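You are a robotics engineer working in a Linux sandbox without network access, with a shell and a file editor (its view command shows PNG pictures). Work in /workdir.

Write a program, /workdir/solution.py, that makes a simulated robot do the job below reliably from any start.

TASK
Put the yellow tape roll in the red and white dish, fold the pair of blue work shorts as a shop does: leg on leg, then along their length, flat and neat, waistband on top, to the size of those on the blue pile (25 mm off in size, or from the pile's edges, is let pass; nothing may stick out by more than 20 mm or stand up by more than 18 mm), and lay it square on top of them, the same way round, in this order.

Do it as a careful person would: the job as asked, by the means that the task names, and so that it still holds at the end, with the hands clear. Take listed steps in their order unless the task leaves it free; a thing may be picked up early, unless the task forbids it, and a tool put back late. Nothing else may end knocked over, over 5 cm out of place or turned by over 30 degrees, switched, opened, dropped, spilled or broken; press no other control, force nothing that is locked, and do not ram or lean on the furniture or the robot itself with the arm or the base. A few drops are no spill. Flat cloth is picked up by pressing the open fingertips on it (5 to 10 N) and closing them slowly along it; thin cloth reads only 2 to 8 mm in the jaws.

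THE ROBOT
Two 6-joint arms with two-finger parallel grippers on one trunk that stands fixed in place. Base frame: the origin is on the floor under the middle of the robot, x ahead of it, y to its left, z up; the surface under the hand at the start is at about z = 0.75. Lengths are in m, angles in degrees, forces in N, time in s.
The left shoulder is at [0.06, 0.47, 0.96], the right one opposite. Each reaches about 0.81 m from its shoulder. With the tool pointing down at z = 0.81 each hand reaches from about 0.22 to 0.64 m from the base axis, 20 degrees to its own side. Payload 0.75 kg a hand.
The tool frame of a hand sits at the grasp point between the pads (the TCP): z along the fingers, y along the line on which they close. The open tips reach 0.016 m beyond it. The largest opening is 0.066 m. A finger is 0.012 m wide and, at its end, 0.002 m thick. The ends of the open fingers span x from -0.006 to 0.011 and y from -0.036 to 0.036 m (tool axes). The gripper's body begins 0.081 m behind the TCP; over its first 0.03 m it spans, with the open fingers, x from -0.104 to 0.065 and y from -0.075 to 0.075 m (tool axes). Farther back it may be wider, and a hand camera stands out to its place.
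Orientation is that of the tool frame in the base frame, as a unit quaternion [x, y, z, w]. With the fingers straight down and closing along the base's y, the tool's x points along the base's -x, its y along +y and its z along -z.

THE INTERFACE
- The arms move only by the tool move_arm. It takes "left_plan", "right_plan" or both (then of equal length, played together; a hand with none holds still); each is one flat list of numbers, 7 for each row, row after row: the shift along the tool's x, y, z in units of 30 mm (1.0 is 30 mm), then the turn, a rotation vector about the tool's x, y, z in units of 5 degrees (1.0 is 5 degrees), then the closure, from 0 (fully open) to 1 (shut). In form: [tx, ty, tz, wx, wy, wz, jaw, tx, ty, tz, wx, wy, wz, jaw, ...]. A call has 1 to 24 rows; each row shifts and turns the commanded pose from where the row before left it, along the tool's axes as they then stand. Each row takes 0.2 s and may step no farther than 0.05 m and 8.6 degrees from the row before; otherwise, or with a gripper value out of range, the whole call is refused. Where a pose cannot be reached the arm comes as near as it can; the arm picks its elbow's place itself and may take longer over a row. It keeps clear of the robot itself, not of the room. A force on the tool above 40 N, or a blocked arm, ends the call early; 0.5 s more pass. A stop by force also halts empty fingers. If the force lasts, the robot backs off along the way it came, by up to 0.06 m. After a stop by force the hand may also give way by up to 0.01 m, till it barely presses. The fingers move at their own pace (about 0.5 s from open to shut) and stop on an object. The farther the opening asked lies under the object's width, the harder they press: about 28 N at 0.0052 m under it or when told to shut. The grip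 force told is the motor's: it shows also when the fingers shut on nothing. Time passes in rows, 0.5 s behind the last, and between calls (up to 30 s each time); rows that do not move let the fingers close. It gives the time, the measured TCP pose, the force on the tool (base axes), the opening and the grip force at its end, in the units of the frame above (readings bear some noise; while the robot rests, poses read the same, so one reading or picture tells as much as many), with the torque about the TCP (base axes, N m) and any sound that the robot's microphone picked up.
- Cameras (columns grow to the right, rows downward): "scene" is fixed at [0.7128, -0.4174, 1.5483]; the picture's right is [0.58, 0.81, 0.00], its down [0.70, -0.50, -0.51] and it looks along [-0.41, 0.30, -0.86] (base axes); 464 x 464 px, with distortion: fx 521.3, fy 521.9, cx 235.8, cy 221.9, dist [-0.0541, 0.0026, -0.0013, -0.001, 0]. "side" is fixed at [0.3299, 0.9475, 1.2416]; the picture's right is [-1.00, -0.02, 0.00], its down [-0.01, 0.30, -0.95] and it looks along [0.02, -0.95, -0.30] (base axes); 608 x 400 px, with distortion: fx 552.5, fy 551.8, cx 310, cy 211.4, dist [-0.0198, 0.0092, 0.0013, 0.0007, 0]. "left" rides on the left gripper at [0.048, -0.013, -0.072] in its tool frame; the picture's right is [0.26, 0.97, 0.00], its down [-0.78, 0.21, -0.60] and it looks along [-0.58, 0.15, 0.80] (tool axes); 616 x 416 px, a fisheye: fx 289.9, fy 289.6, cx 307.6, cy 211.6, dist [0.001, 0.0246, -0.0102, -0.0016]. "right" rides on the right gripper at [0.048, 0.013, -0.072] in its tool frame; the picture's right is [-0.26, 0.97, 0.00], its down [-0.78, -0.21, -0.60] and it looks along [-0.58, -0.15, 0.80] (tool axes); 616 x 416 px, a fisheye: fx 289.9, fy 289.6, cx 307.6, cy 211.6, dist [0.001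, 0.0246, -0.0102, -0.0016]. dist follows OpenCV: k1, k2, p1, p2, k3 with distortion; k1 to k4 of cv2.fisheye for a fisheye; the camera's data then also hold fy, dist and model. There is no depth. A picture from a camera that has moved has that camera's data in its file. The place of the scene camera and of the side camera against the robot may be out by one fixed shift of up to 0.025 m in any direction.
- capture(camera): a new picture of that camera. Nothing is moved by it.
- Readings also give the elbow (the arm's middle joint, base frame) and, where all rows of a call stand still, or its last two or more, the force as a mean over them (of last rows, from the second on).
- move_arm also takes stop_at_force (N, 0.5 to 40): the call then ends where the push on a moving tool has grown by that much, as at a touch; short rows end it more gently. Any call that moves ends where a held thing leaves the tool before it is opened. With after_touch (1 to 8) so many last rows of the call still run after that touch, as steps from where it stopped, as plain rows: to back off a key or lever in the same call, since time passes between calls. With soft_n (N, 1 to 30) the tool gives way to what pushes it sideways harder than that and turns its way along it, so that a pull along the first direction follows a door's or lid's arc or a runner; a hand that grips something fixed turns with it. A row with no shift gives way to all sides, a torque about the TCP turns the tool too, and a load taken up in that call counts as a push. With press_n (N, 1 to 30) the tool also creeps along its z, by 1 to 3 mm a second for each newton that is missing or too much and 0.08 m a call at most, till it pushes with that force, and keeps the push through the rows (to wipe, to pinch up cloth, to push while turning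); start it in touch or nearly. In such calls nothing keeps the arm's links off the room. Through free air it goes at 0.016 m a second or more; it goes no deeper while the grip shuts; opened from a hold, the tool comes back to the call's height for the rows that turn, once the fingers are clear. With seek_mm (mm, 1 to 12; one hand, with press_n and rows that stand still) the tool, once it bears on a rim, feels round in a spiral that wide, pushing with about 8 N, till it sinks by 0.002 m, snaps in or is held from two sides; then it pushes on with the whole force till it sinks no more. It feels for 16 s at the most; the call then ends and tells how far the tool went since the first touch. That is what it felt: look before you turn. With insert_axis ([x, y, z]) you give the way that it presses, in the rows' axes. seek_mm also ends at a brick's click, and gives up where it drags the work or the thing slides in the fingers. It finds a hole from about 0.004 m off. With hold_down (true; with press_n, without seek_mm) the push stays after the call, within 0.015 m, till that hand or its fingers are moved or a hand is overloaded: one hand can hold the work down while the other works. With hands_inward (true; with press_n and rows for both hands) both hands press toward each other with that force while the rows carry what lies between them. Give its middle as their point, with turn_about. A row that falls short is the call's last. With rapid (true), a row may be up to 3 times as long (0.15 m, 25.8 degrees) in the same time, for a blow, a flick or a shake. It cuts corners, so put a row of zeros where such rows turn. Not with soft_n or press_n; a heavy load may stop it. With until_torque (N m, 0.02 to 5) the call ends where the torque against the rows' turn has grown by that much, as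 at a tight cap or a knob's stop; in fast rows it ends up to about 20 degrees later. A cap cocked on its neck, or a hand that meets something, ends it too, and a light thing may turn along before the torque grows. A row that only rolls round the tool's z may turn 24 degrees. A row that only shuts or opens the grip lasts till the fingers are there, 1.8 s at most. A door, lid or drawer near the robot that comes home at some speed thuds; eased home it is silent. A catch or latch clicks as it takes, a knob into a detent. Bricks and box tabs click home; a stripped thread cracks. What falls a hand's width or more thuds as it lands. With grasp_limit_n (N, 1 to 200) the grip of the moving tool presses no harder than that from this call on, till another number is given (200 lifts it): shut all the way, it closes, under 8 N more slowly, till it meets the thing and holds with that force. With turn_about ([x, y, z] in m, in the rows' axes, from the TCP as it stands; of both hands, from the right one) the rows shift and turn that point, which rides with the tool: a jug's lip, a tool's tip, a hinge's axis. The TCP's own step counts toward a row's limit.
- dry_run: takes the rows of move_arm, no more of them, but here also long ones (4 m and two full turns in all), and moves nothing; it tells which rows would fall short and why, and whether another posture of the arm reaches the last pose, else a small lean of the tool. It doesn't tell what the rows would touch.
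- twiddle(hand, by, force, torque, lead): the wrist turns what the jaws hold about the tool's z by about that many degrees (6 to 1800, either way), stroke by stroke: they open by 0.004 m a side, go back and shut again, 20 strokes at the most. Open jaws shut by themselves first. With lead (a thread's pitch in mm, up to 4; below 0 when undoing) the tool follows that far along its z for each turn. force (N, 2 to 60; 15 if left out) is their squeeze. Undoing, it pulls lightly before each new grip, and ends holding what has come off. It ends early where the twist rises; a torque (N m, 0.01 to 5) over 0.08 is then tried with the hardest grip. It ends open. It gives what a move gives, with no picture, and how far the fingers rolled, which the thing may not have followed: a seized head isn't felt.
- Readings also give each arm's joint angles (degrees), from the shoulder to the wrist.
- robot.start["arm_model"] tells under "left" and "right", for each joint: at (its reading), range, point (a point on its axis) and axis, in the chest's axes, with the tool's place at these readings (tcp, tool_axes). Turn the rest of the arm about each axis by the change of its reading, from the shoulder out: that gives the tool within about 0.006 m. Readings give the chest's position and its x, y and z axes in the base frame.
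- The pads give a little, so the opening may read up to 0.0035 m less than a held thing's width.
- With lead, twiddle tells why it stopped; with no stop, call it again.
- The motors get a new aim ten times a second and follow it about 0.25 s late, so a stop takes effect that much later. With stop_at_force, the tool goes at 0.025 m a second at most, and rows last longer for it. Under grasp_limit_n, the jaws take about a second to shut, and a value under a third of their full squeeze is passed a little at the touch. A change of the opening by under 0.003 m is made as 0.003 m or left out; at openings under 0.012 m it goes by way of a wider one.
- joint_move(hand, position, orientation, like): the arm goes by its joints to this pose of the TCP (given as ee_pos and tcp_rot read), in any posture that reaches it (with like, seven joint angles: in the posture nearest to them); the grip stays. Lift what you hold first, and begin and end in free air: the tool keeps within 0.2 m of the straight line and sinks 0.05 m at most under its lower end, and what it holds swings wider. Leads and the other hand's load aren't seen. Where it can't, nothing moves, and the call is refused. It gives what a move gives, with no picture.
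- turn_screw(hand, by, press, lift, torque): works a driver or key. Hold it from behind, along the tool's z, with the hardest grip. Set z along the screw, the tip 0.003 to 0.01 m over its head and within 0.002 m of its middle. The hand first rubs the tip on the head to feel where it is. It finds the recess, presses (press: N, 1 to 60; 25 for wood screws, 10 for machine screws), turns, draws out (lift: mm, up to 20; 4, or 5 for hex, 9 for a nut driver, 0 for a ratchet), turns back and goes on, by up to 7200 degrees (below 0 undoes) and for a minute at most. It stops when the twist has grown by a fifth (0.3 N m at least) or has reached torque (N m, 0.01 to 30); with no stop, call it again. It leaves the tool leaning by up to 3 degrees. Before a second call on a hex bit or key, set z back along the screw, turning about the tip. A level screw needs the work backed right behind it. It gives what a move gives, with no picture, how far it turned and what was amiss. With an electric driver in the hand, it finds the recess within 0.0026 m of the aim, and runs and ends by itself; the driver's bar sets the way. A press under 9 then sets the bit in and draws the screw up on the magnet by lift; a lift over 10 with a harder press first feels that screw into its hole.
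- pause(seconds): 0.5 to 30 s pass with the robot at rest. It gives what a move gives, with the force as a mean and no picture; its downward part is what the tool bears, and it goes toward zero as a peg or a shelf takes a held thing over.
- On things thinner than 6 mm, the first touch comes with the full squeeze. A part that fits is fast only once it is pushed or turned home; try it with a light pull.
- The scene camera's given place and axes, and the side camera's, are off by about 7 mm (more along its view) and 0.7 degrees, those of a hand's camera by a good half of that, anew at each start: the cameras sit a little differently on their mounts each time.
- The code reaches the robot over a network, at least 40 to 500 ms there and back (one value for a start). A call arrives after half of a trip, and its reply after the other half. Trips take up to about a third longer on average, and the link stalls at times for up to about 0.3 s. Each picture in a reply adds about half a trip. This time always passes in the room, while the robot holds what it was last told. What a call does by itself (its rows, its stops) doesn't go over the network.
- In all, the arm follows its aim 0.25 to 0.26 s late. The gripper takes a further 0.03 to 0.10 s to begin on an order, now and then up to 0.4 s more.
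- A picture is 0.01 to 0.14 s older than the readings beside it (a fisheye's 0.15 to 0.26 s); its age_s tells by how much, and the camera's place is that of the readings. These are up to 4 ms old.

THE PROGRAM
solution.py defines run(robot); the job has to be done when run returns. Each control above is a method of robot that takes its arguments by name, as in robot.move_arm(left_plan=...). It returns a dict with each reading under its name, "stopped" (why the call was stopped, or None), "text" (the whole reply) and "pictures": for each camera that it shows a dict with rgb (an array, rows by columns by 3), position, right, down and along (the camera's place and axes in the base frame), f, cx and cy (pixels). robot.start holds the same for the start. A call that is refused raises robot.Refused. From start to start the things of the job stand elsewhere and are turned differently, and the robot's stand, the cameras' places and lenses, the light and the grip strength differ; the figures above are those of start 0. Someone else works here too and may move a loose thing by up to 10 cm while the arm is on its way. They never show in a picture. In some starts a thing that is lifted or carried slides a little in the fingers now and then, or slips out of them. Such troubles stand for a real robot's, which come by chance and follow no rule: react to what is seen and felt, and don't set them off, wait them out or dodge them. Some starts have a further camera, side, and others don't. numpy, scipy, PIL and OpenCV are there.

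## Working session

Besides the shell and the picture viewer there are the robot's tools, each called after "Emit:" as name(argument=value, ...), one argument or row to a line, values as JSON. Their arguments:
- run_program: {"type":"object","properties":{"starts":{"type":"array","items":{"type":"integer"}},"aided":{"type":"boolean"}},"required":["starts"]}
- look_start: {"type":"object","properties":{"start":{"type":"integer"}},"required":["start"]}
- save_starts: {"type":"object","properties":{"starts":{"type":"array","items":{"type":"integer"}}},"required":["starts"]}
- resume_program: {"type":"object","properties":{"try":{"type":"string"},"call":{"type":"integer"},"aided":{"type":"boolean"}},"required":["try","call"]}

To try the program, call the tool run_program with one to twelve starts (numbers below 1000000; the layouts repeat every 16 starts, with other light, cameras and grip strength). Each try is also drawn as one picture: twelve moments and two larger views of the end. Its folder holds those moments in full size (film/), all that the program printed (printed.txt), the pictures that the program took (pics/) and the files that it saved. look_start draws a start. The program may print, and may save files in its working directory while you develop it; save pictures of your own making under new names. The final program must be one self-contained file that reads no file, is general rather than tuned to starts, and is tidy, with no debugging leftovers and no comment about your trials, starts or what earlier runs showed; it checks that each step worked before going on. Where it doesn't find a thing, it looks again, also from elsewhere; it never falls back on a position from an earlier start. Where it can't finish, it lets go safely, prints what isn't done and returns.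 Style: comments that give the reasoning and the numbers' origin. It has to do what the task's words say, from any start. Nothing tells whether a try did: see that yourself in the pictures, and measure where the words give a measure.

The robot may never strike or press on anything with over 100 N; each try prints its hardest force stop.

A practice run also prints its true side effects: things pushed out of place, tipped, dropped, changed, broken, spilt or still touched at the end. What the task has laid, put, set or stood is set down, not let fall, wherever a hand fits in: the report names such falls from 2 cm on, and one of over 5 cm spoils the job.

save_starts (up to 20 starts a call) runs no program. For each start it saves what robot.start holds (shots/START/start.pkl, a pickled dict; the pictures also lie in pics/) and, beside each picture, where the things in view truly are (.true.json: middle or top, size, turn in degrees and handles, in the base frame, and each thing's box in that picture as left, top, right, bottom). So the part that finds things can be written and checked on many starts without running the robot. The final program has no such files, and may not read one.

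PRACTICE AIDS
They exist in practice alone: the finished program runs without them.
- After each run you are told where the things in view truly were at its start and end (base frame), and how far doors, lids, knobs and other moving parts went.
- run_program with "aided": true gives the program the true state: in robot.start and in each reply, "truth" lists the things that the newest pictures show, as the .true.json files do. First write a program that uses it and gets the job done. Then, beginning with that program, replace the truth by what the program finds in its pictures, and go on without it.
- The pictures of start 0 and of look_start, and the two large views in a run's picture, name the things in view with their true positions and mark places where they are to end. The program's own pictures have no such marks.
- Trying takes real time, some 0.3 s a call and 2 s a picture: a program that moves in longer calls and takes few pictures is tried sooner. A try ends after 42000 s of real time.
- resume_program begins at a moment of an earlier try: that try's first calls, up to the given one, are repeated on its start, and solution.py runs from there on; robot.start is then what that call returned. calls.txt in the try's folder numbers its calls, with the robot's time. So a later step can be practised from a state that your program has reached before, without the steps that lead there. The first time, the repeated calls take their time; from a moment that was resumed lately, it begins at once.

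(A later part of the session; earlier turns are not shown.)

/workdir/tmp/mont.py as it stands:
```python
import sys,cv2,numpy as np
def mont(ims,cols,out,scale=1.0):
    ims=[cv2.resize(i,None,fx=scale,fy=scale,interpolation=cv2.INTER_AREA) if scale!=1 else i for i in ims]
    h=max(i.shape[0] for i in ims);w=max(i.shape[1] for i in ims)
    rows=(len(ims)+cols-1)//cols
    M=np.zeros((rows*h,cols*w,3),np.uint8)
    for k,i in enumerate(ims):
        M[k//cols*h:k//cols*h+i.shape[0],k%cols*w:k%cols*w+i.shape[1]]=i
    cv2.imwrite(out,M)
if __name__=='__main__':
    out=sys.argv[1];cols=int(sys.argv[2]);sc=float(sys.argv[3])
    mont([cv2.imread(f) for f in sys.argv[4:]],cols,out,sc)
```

View /workdir/tmp/m_scene.png

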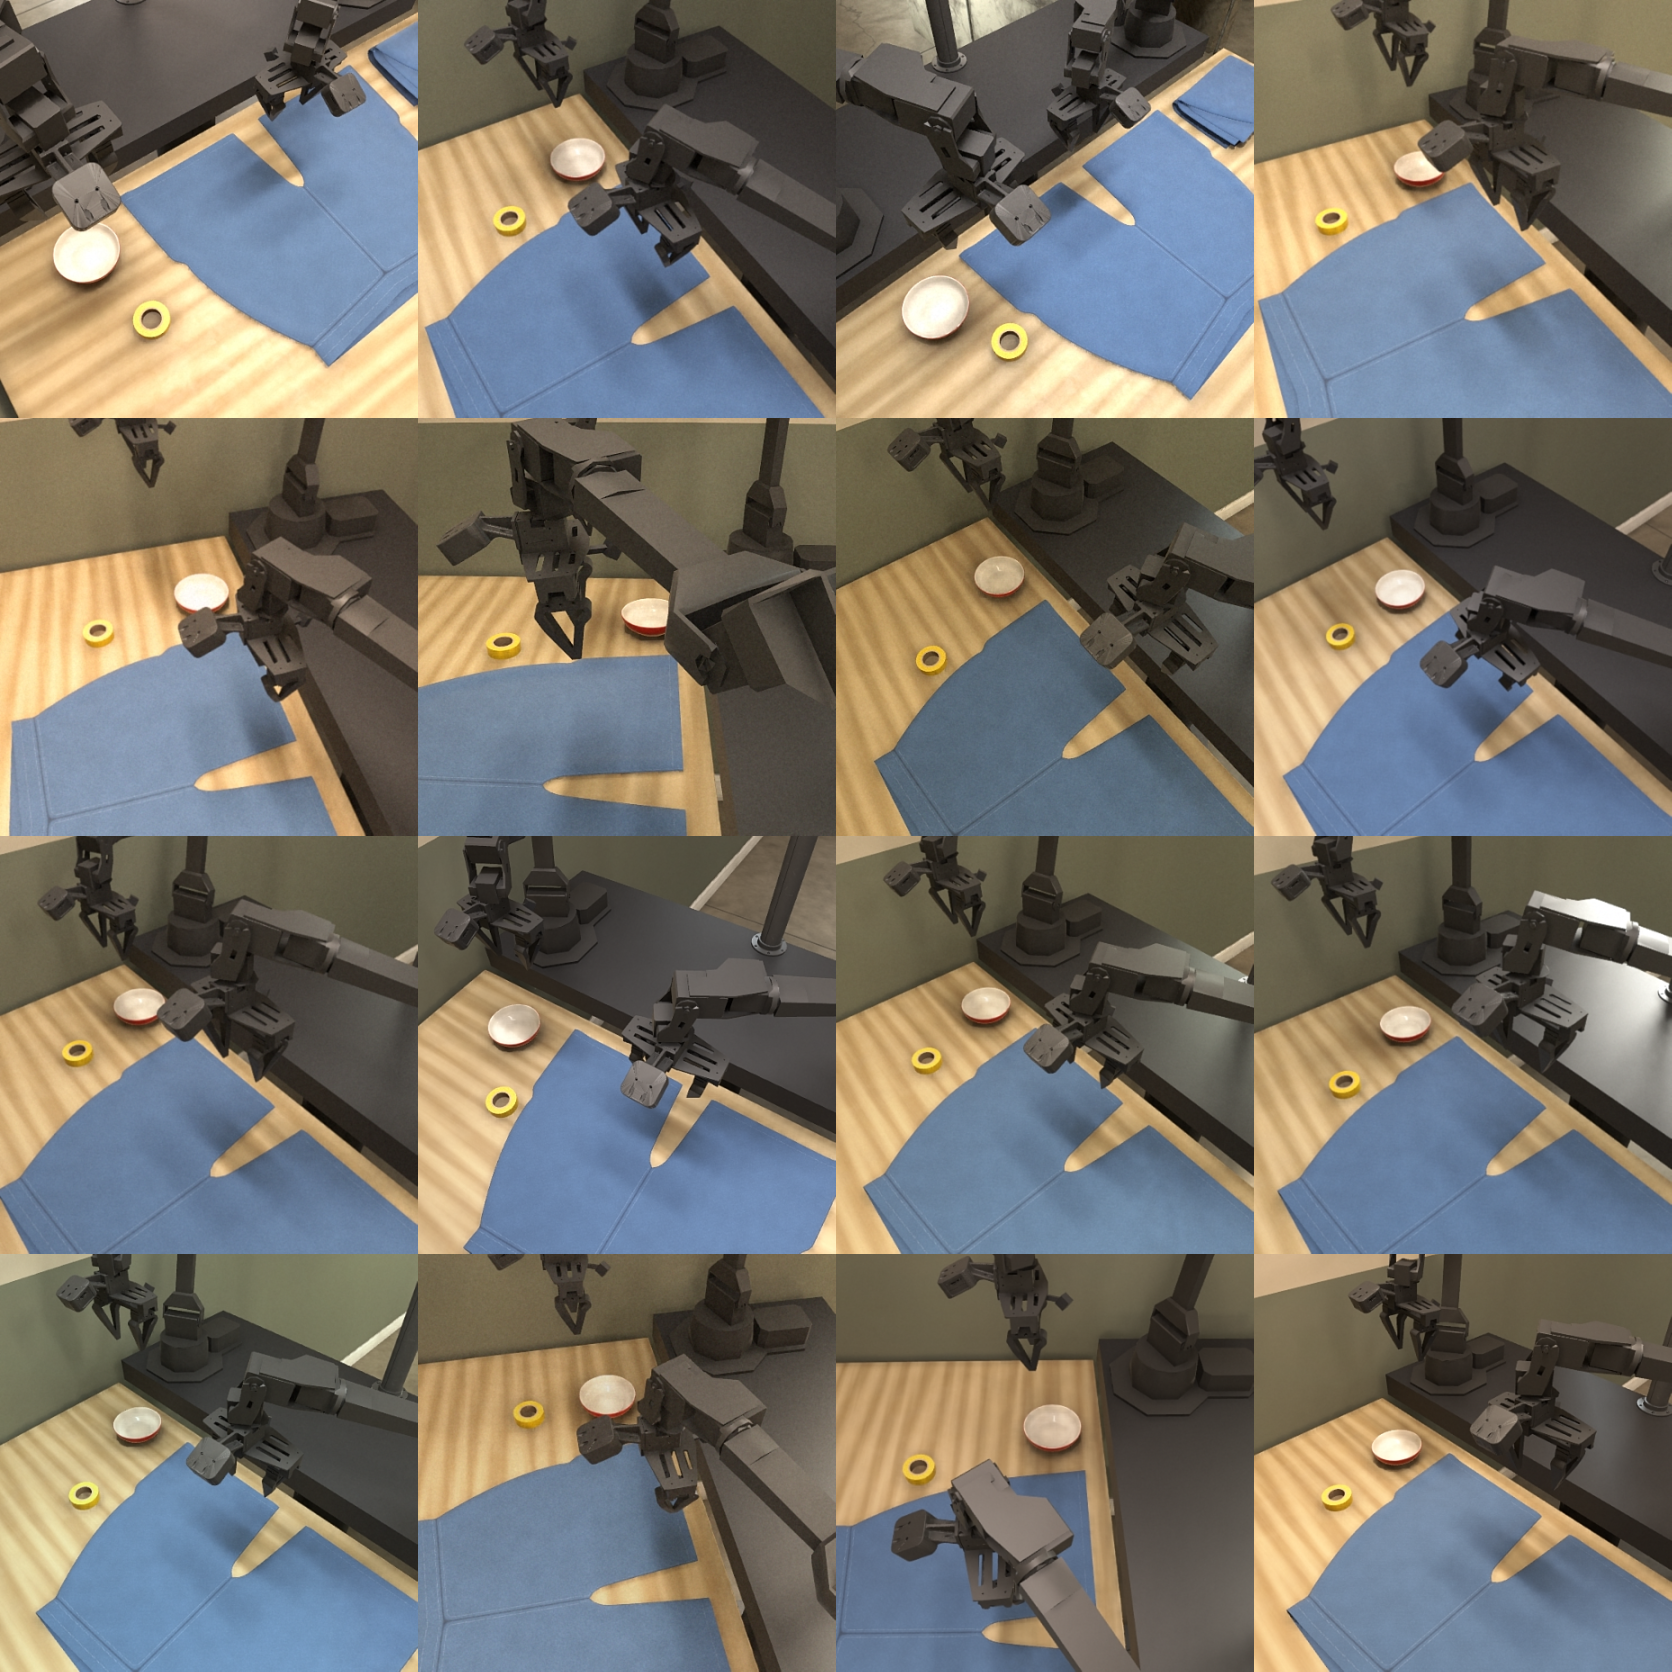

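View /workdir/tmp/m_side.png

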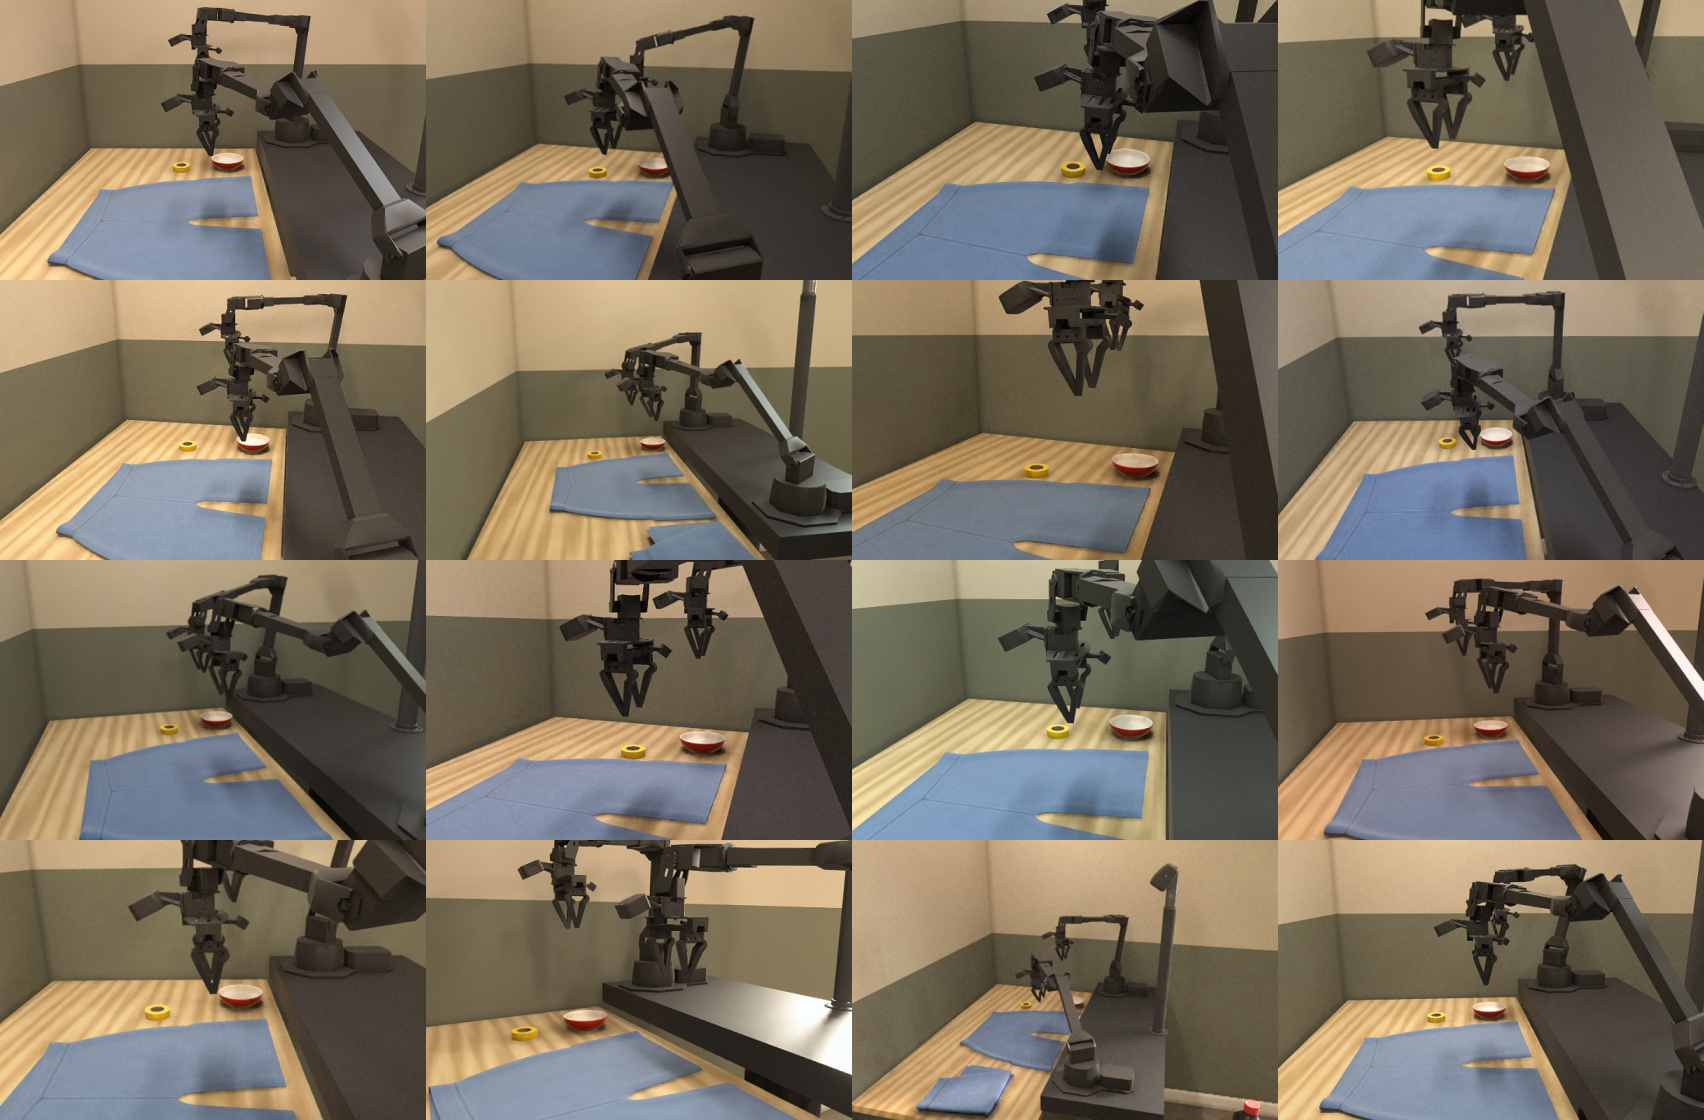

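```bash
cd /workdir; python3 -c "
import cv2,numpy as np
a=cv2.imread('shots/2/pics/000_scene.png')[40:200,330:464]
b=cv2.imread('shots/14/pics/000_side.png')[290:400,60:280]
a=cv2.resize(a,None,fx=5,fy=5,interpolation=cv2.INTER_CUBIC);b=cv2.resize(b,None,fx=4,fy=4,interpolation=cv2.INTER_CUBIC)
import sys;sys.path.insert(0,'tmp')
from mont import mont
mont([a,b],2,'tmp/p.png')
"
```

```text
(no output)
```

View /workdir/tmp/p.png

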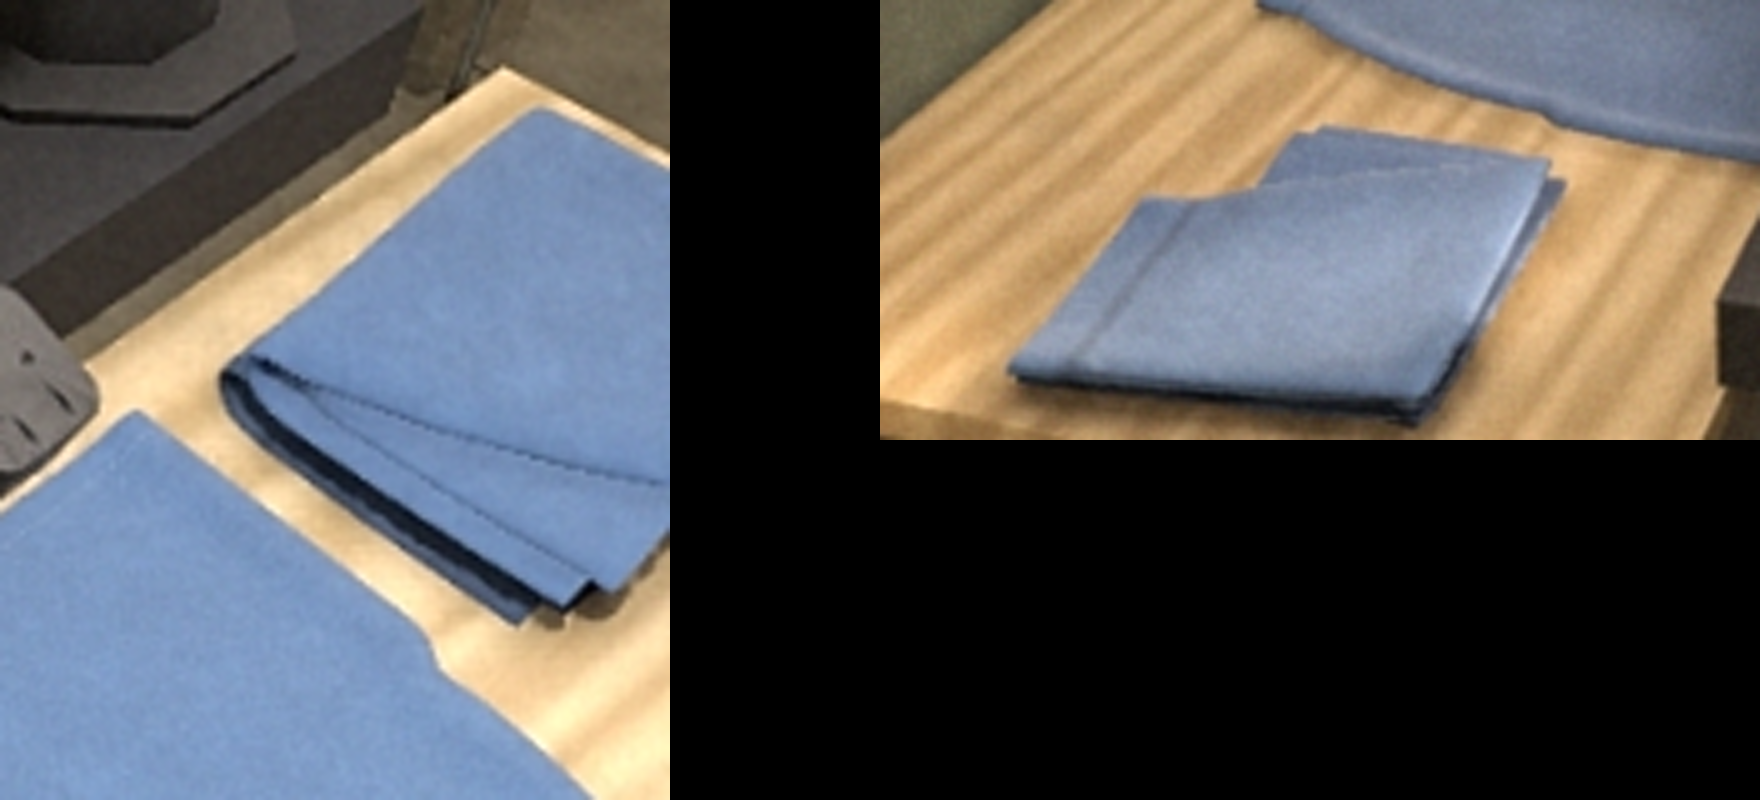

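Emit:
look_start(
  start=14,
)

```text
t: 0.0
left_ee_pos: [0.3537, -0.0001, 0.9548]
left_tcp_rot: [0.001, 1.0, 0.006, -0.004]
left_contact_force: [-0.1, -0.8, 0.4]
left_torque: [0.04, 0.04, 0.0]
left_gripper_width: 0.066
left_grip_force: 0.1
left_joint angles: [58.0, 46.8, 0.0, 36.9, 0.1, 97.2, 57.9]
left_elbow: [0.198, 0.2501, 1.1222]
right_ee_pos: [0.3333, -0.3007, 1.0718]
right_tcp_rot: [-0.001, 1.0, -0.004, -0.003]
right_contact_force: [-0.9, -0.3, 0.5]
right_torque: [0.03, 0.01, 0.0]
right_gripper_width: 0.066
right_grip_force: 0.1
right_joint angles: [31.9, -6.8, 0.0, 95.5, -0.2, 91.9, 31.8]
right_elbow: [0.0801, -0.458, 1.2651]
chest position: [-0.0001, 0.0002, 0.9598]
chest axes: [[1.0, 0.0, 0.0], [0.0, 1.0, 0.0], [0.0, 0.0, 1.0]]
pictures: runs/002_start14/pics/000_scene.png, runs/002_start14/pics/000_right.png, runs/002_start14/pics/000_left.png, runs/002_start14/pics/000_side.png
```

View /workdir/runs/002_start14/pics/000_side.png

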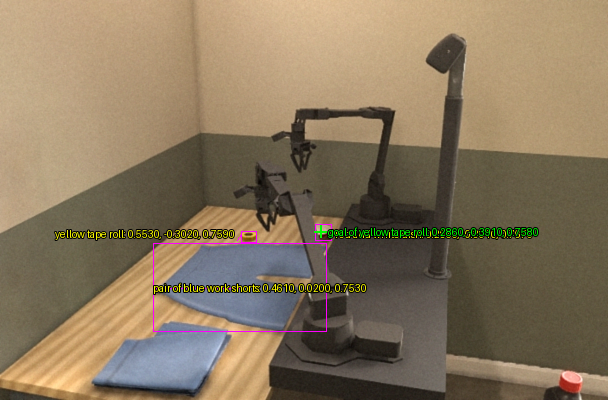

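```bash
cd /workdir; ls -R runs | head -30; cat shots/14/pics/000_side.true.json; echo; cat shots/14/pics/000_side.json
```

```text
runs:
002_start14

runs/002_start14:
pics

runs/002_start14/pics:
000_left.json
000_left.png
000_right.json
000_right.png
000_scene.json
000_scene.png
000_side.json
000_side.png
{"time_s": 0.0, "things": [{"name": "yellow tape roll", "centre": [0.553, -0.302, 0.759], "size": [0.062, 0.062, 0.019], "yaw": -74.0, "tilt": 0, "foot_top_z": [0.75, 0.769], "box": [241, 231, 256, 242]}, {"name": "pocket dish", "top": [0.286, -0.391, 0.758], "size": [0.064, 0.064], "yaw": -97.0}, {"name": "pair of blue work shorts", "centre": [0.461, 0.02, 0.753], "corners": [[0.703, -0.178, 0.757], [0.702, 0.215, 0.761], [0.223, 0.337, 0.756], [0.223, -0.297, 0.756]], "top_z": 0.768, "own_corners": [[0.223, 0.337, 0.756], [0.223, -0.297, 0.756], [0.703, -0.178, 0.757], [0.702, 0.215, 0.761]], "lies_open": 1.0, "neck": [0.703, 0.02, 0.752], "box": [153, 243, 326, 331]}, {"name": "red and white dish", "centre": [0.286, -0.391, 0.767], "size": [0.12, 0.117, 0.035], "yaw": -97.0, "tilt": 0, "foot_top_z": [0.75, 0.785], "box": [315, 224, 331, 240]}]}
{"position": [-0.1748, 1.6782, 1.6441], "right": [-0.9709, -0.2393, 0.0], "down": [-0.0853, 0.3461, -0.9343], "along": [0.2236, -0.9071, -0.3565], "f": 552.5, "cx": 310.0, "cy": 211.4, "fy": 551.8, "dist": [-0.0198, 0.0092, 0.0013, 0.0007, 0], "model": "radial", "age_s": 0.132}
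```

```bash
cd /workdir; mkdir -p dev; cat > dev/lib0.py <<'E'
import pickle, time, os, sys
import numpy as np, cv2
from scipy.spatial.transform import Rotation as Rot, Slerp

DOWN = np.array([[-1., 0, 0], [0, 1, 0], [0, 0, -1]])
def Rz(a): return Rot.from_euler('z', a, degrees=True).as_matrix()
def Ry(a): return Rot.from_euler('y', a, degrees=True).as_matrix()
def Rx(a): return Rot.from_euler('x', a, degrees=True).as_matrix()
def pose_of(r, h): return np.array(r[h + '_ee_pos']), Rot.from_quat(r[h + '_tcp_rot']).as_matrix()
LOG = []
def log(tag, r):
    LOG.append((tag, r))
def dump():
    pickle.dump(LOG, open('log.pkl', 'wb'))
def rows_between(p0, R0, p1, R1, jaw, step=0.04, turn=8.0, n=None):
    w = Rot.from_matrix(R0.T @ R1).as_rotvec()
    if n is None:
        n = int(max(1, np.ceil(np.linalg.norm(p1 - p0) / step), np.ceil(np.degrees(np.linalg.norm(w)) / turn)))
    rows = []; R = R0.copy(); dR = Rot.from_rotvec(w / n).as_matrix()
    for k in range(n):
        rows.append(list(R.T @ (p1 - p0) / n / 0.03) + list(np.degrees(w / n) / 5) + [jaw])
        R = R @ dR
    return rows
E
cat > dev/e1.py <<'E'
def run(robot):
    print(os.getcwd(), os.listdir('.'), dir(robot))
    r = robot.start; log('start', r)
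    cmd = {h: pose_of(r, h) for h in ('left', 'right')}
    def go(h, p, R, jaw=0):
        rows = rows_between(*cmd[h], np.array(p), R, jaw)
        for i in range(0, len(rows), 24):
            t0 = time.time()
            r = robot.move_arm(**{h + '_plan': [float(x) for row in rows[i:i + 24] for x in row]})
        cmd[h] = (np.array(p), R)
        pm, Rm = pose_of(r, h)
        print(h, p, 'err', np.round((pm - p) * 1000, 1), np.round(np.degrees(Rot.from_matrix(Rm @ R.T).as_rotvec()), 1), r['t'], r[h + '_contact_force'], list(r['pictures']), round(time.time() - t0, 1))
        log('go', r)
        return r
    r = go('left', [0.35, 0.2, 1.1], DOWN)
    print(r['text']); print(r.keys())
    go('left', [0.35, 0.5, 1.1], DOWN)
    r = robot.capture(camera='left'); log('cap', r); print(r.keys(), r['text'])
    go('left', [0.42, 0.55, 1.05], Ry(30) @ DOWN)
    r = robot.capture(camera='left'); log('cap', r)
    go('left', [0.35, 0.55, 0.95], Ry(-20) @ DOWN)
    r = robot.capture(camera='left'); log('cap', r)
    go('left', [0.45, 0.2, 1.15], Rz(-30) @ Ry(-30) @ DOWN)
    r = robot.capture(camera='left'); log('cap', r)
    r = robot.dry_run(left_plan=[-20,0,0,0,0,0,0]); print(r['text'])
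    dump()
E
cat dev/lib0.py dev/e1.py > solution.py
```

```text
(no output)
```

Emit:
run_program(
  starts=[0],
  aided=true,
)

```text
start 0: the program ran to its end; ended at 12 s after 10 calls; force stops 0; side effects: none; picture: runs/003_start0/film.png
truly, at the start (base frame, m): yellow tape roll middle [0.468, -0.373, 0.759], turned -129.0 degrees; pocket dish top [0.302, -0.403, 0.758], turned -93.0 degrees; pair of blue work shorts middle [0.461, 0.02, 0.753], its own corners (two of the hem, then the upper outer ends) [[0.223, 0.337, 0.756], [0.223, -0.297, 0.756], [0.703, -0.178, 0.757], [0.702, 0.214, 0.761]], the middle of its top edge [0.703, 0.02, 0.752], 100% lying open; red and white dish middle [0.302, -0.403, 0.767], turned -93.0 degrees
truly, at the end (base frame, m): yellow tape roll middle [0.468, -0.373, 0.759], turned -129.0 degrees; pocket dish top [0.302, -0.403, 0.758], turned -93.0 degrees; pair of blue work shorts middle [0.461, 0.02, 0.753], its own corners (two of the hem, then the upper outer ends) [[0.223, 0.337, 0.756], [0.223, -0.297, 0.756], [0.703, -0.178, 0.757], [0.702, 0.214, 0.761]], the middle of its top edge [0.703, 0.02, 0.752], 100% lying open; red and white dish middle [0.302, -0.403, 0.767], turned -93.0 degrees
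/workdir/runs/003_start0 ['.link', 'solution.py', 'printed.txt', 'pics'] ['Refused', '__class__', '__delattr__', '__dict__', '__dir__', '__doc__', '__eq__', '__firstlineno__', '__format__', '__ge__', '__getattr__', '__getattribute__', '__getstate__', '__gt__', '__hash__', '__init__', '__init_subclass__', '__le__', '__lt__', '__module__', '__ne__', '__new__', '__reduce__', '__reduce_ex__', '__repr__', '__setattr__', '__sizeof__', '__static_attributes__', '__str__', '__subclasshook__', '__weakref__', '_answer', '_n', 'start']
left [0.35, 0.2, 1.1] err [ 1.7 -2.5 -5.8] [0.1 0.7 0. ] 2.1 [8.5, -8.9, 4.0] [] 5.0
t: 2.1
left_ee_pos: [0.3517, 0.1975, 1.0942]
left_tcp_rot: [0.0, 1.0, 0.001, -0.006]
left_contact_force: [8.5, -8.9, 4.0]
left_torque: [-0.11, -0.22, 0.04]
left_gripper_width: 0.0659
left_grip_force: 0.1
left_joint angles: [42.8, 8.9, 0.0, 72.2, 0.4, 99.6, 42.8]
left_elbow: [0.137, 0.3989, 1.2471]
right_ee_pos: [0.3858, -0.395, 1.0867]
right_tcp_rot: [-0.001, 1.0, -0.001, -0.004]
right_contact_force: [-2.4, 0.1, -2.3]
right_torque: [0.07, -0.21, -0.02]
right_gripper_width: 0.0659
right_grip_force: 0.1
right_joint angles: [13.0, -4.4, 0.0, 90.0, 0.0, 94.8, 12.8]
right_elbow: [0.096, -0.4621, 1.264]
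left joints allow a turn about the tool's z of: [210.0, -130.0]
chest position: [0.0, 0.0002, 0.96]
chest axes: [[1.0, 0.0, 0.0], [0.0, 1.0, 0.0], [0.0, 0.0, 1.0]]
dict_keys(['stopped', 'text', 't', 'left_ee_pos', 'left_tcp_rot', 'left_contact_force', 'left_torque', 'left_gripper_width', 'left_grip_force', 'left_joint angles', 'left_elbow', 'right_ee_pos', 'right_tcp_rot', 'right_contact_force', 'right_torque', 'right_gripper_width', 'right_grip_force', 'right_joint angles', 'right_elbow', "left joints allow a turn about the tool's z of", 'chest position', 'chest axes', 'truth', 'pictures'])
left [0.35, 0.5, 1.1] err [-0.2  1.1 -5. ] [-1.4  0.8 -0.1] 4.4 [6.3, 0.5, 3.2] [] 5.0
dict_keys(['stopped', 'text', 'taken', 'truth', 'pictures']) taken
left [0.42, 0.55, 1.05] err [-2.9  0.  -2.1] [-1.6 -0.6  0.1] 6.0 [-11.7, -2.2, -4.0] [] 3.3
left [0.35, 0.55, 0.95] err [ 0.4 -1.4 -6.2] [-1.8  1.4 -0.3] 8.3 [8.4, 2.7, -0.1] [] 4.6
left [0.45, 0.2, 1.15] err [-3.8  6.2  3.9] [-1.1 -0.2  0.1] 11.3 [-8.1, 5.1, -7.3] [] 6.1
left hand would fall short: row 1 (row 1: the arm is stretched; short by 0.513 m and 0.0 degrees; no clear posture reaches the last pose from here)
```

```bash
cd /workdir; ls -R runs/003_start0; cat runs/003_start0/calls.txt; python3 tmp/mont.py tmp/a.png 2 1.4 $(ls runs/003_start0/pics/*left.png | tail -4)
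```

```text
runs/003_start0:
calls.txt
film
film.png
log.pkl
pics
printed.txt
solution.py

runs/003_start0/film:
00_0s.png
01_0s.png
02_6s.png
03_6s.png
04_6s.png
05_6s.png
06_11s.png
07_11s.png
08_11s.png
09_11s.png
10_12s.png
11_12s.png

runs/003_start0/pics:
000_left.json
000_left.png
000_right.json
000_right.png
000_scene.json
000_scene.png
000_side.json
000_side.png
003_left.json
003_left.png
006_left.json
006_left.png
008_left.json
008_left.png
011_left.json
011_left.png
1 2.1 s move_arm
2 4.4 s move_arm
3 4.5 s capture
4 6.0 s move_arm
5 6.2 s capture
6 8.3 s move_arm
7 8.4 s capture
8 11.3 s move_arm
9 11.5 s capture
10 11.7 s dry_run
```

View /workdir/tmp/a.png

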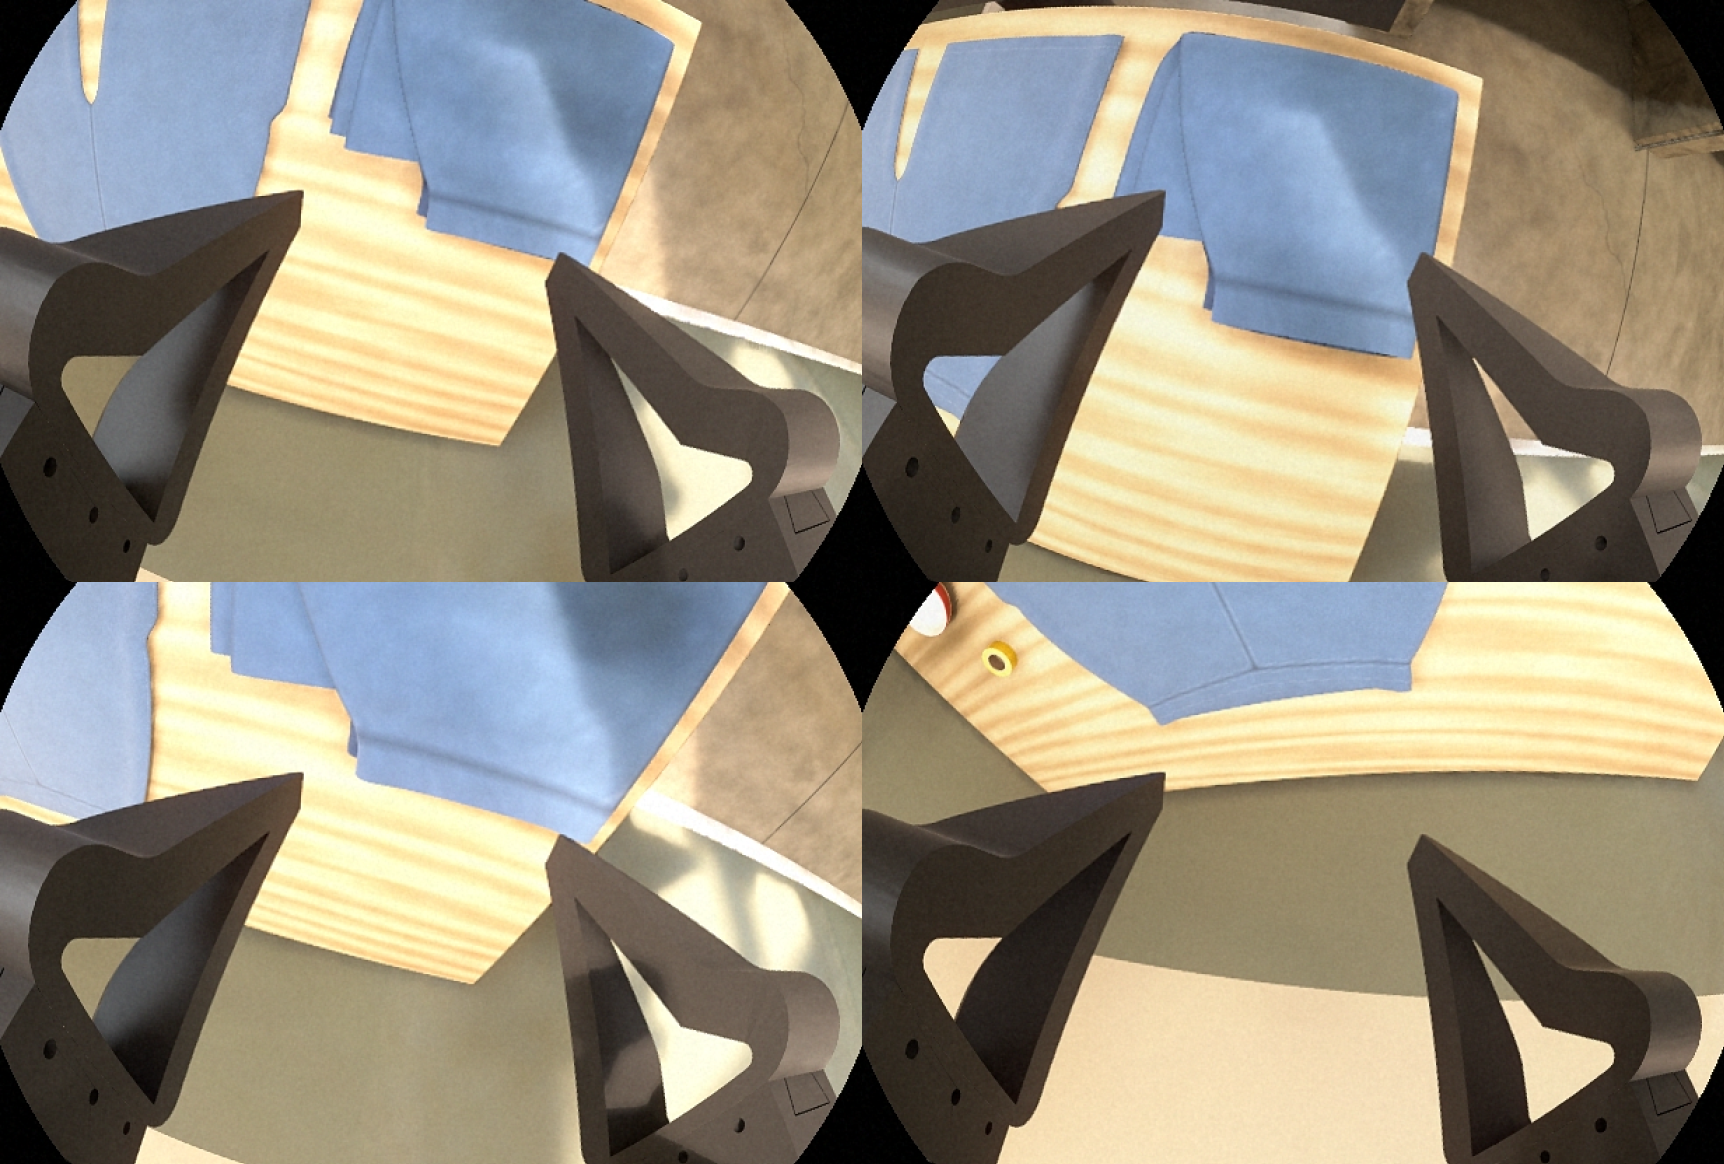

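View /workdir/runs/003_start0/film.png

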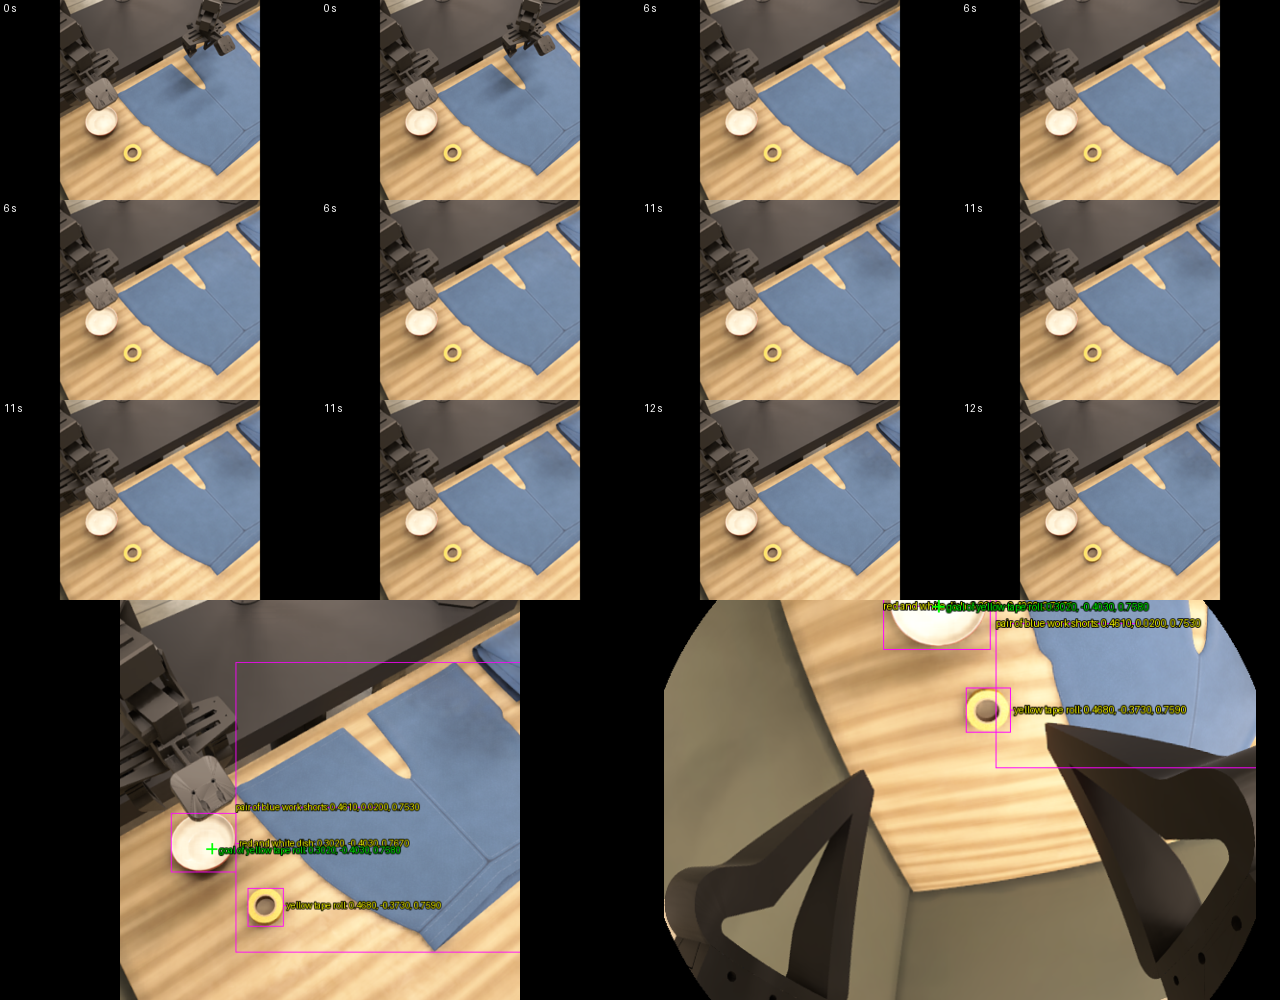

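```bash
cd /workdir; cat > dev/cam.py <<'E'
import numpy as np, cv2, json, pickle
def axes(pic): return np.array([pic['right'], pic['down'], pic['along']], float)
def project(pic, P):
    P = np.asarray(P, float)
    c = (P - np.array(pic['position'])) @ axes(pic).T
    d = pic['dist']
    if pic['model'] == 'fisheye':
        r = np.hypot(c[..., 0], c[..., 1]) + 1e-12
        th = np.arctan2(r, c[..., 2]); t2 = th * th
        k = th * (1 + t2 * (d[0] + t2 * (d[1] + t2 * (d[2] + t2 * d[3])))) / r
        x, y = c[..., 0] * k, c[..., 1] * k
        ok = th < 1.25
    else:
        z = np.maximum(c[..., 2], 1e-6); a, b = c[..., 0] / z, c[..., 1] / z
        r2 = a * a + b * b; k = 1 + r2 * (d[0] + r2 * (d[1] + r2 * d[4]))
        x = a * k + 2 * d[2] * a * b + d[3] * (r2 + 2 * a * a); y = b * k + d[2] * (r2 + 2 * b * b) + 2 * d[3] * a * b
        ok = (c[..., 2] > 0) & (r2 < 1.5)
    uv = np.stack([pic['f'] * x + pic['cx'], pic.get('fy', pic['f']) * y + pic['cy']], -1)
    uv[~ok] = -1000
    return uv
def ortho(pic, z=0.755, x=(0.1, 0.9), y=(-0.7, 0.8), res=0.002, grid=True):
    xs = np.arange(x[1], x[0], -res); ys = np.arange(y[1], y[0], -res)
    X, Y = np.meshgrid(xs, ys, indexing='ij')
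    uv = project(pic, np.stack([X, Y, np.full_like(X, z)], -1)).astype(np.float32)
    im = cv2.remap(pic['rgb'], uv[..., 0], uv[..., 1], cv2.INTER_LINEAR)[..., ::-1].copy()
    if grid:
        ov = im.copy()
        for g in np.arange(np.ceil(x[0] * 10), x[1] * 10) / 10:
            r = int(round((x[1] - g) / res)); cv2.line(ov, (0, r), (im.shape[1], r), (0, 0, 255), 1); cv2.putText(im, '%.1f' % g, (2, r - 2), 0, 0.4, (0, 255, 0))
        for g in np.arange(np.ceil(y[0] * 10), y[1] * 10) / 10:
            c = int(round((y[1] - g) / res)); cv2.line(ov, (c, 0), (c, im.shape[0]), (0, 0, 255), 1); cv2.putText(im, '%.1f' % g, (c + 2, 12), 0, 0.4, (0, 255, 0))
        im = cv2.addWeighted(im, 0.65, ov, 0.35, 0)
    return im
def load(png):
    p = json.load(open(png[:-4] + '.json')); p['rgb'] = cv2.imread(png)[..., ::-1].copy(); return p
E
python3 -c "
import sys;sys.path[:0]=['dev','tmp']
from cam import *;from mont import mont
ims=[ortho(load('runs/003_start0/pics/%s_left.png'%n),z=0.77,x=(0.1,0.9),y=(0.1,0.8),res=0.0015) for n in ('003','006')]
ims.append(ortho(load('shots/2/pics/000_scene.png'),z=0.77,x=(0.1,0.9),y=(0.1,0.8),res=0.0015))
ims.append(ortho(load('shots/14/pics/000_side.png'),z=0.77,x=(0.1,0.9),y=(0.1,0.8),res=0.0015))
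mont(ims,4,'tmp/a.png')
L=pickle.load(open('runs/003_start0/log.pkl','rb'))
print(L[3][1]['truth'])
"
```

```text
[{'name': 'yellow tape roll', 'centre': [0.468, -0.373, 0.759], 'size': [0.062, 0.062, 0.019], 'yaw': -129.0, 'tilt': 0, 'foot_top_z': [0.75, 0.769]}, {'name': 'pocket dish', 'top': [0.302, -0.403, 0.758], 'size': [0.064, 0.064], 'yaw': -93.0}, {'name': 'pair of blue work shorts', 'centre': [0.461, 0.02, 0.753], 'corners': [[0.703, -0.178, 0.757], [0.702, 0.214, 0.761], [0.223, 0.337, 0.756], [0.223, -0.297, 0.756]], 'top_z': 0.768, 'own_corners': [[0.223, 0.337, 0.756], [0.223, -0.297, 0.756], [0.703, -0.178, 0.757], [0.702, 0.214, 0.761]], 'lies_open': 1.0, 'neck': [0.703, 0.02, 0.752]}, {'name': 'folded pair of blue work shorts', 'centre': [0.358, 0.531, 0.774], 'size': [0.317, 0.278, 0.016], 'yaw': -88.0, 'tilt': 0, 'foot_top_z': [0.766, 0.782]}, {'name': 'red and white dish', 'centre': [0.302, -0.403, 0.767], 'size': [0.12, 0.117, 0.035], 'yaw': -93.0, 'tilt': 0, 'foot_top_z': [0.75, 0.785]}, {'name': 'folded pair of blue work shorts', 'centre': [0.352, 0.524, 0.758], 'size': [0.317, 0.278, 0.016], 'yaw': -91.0, 'tilt': 0, 'foot_top_z': [0.75, 0.766]}]
```

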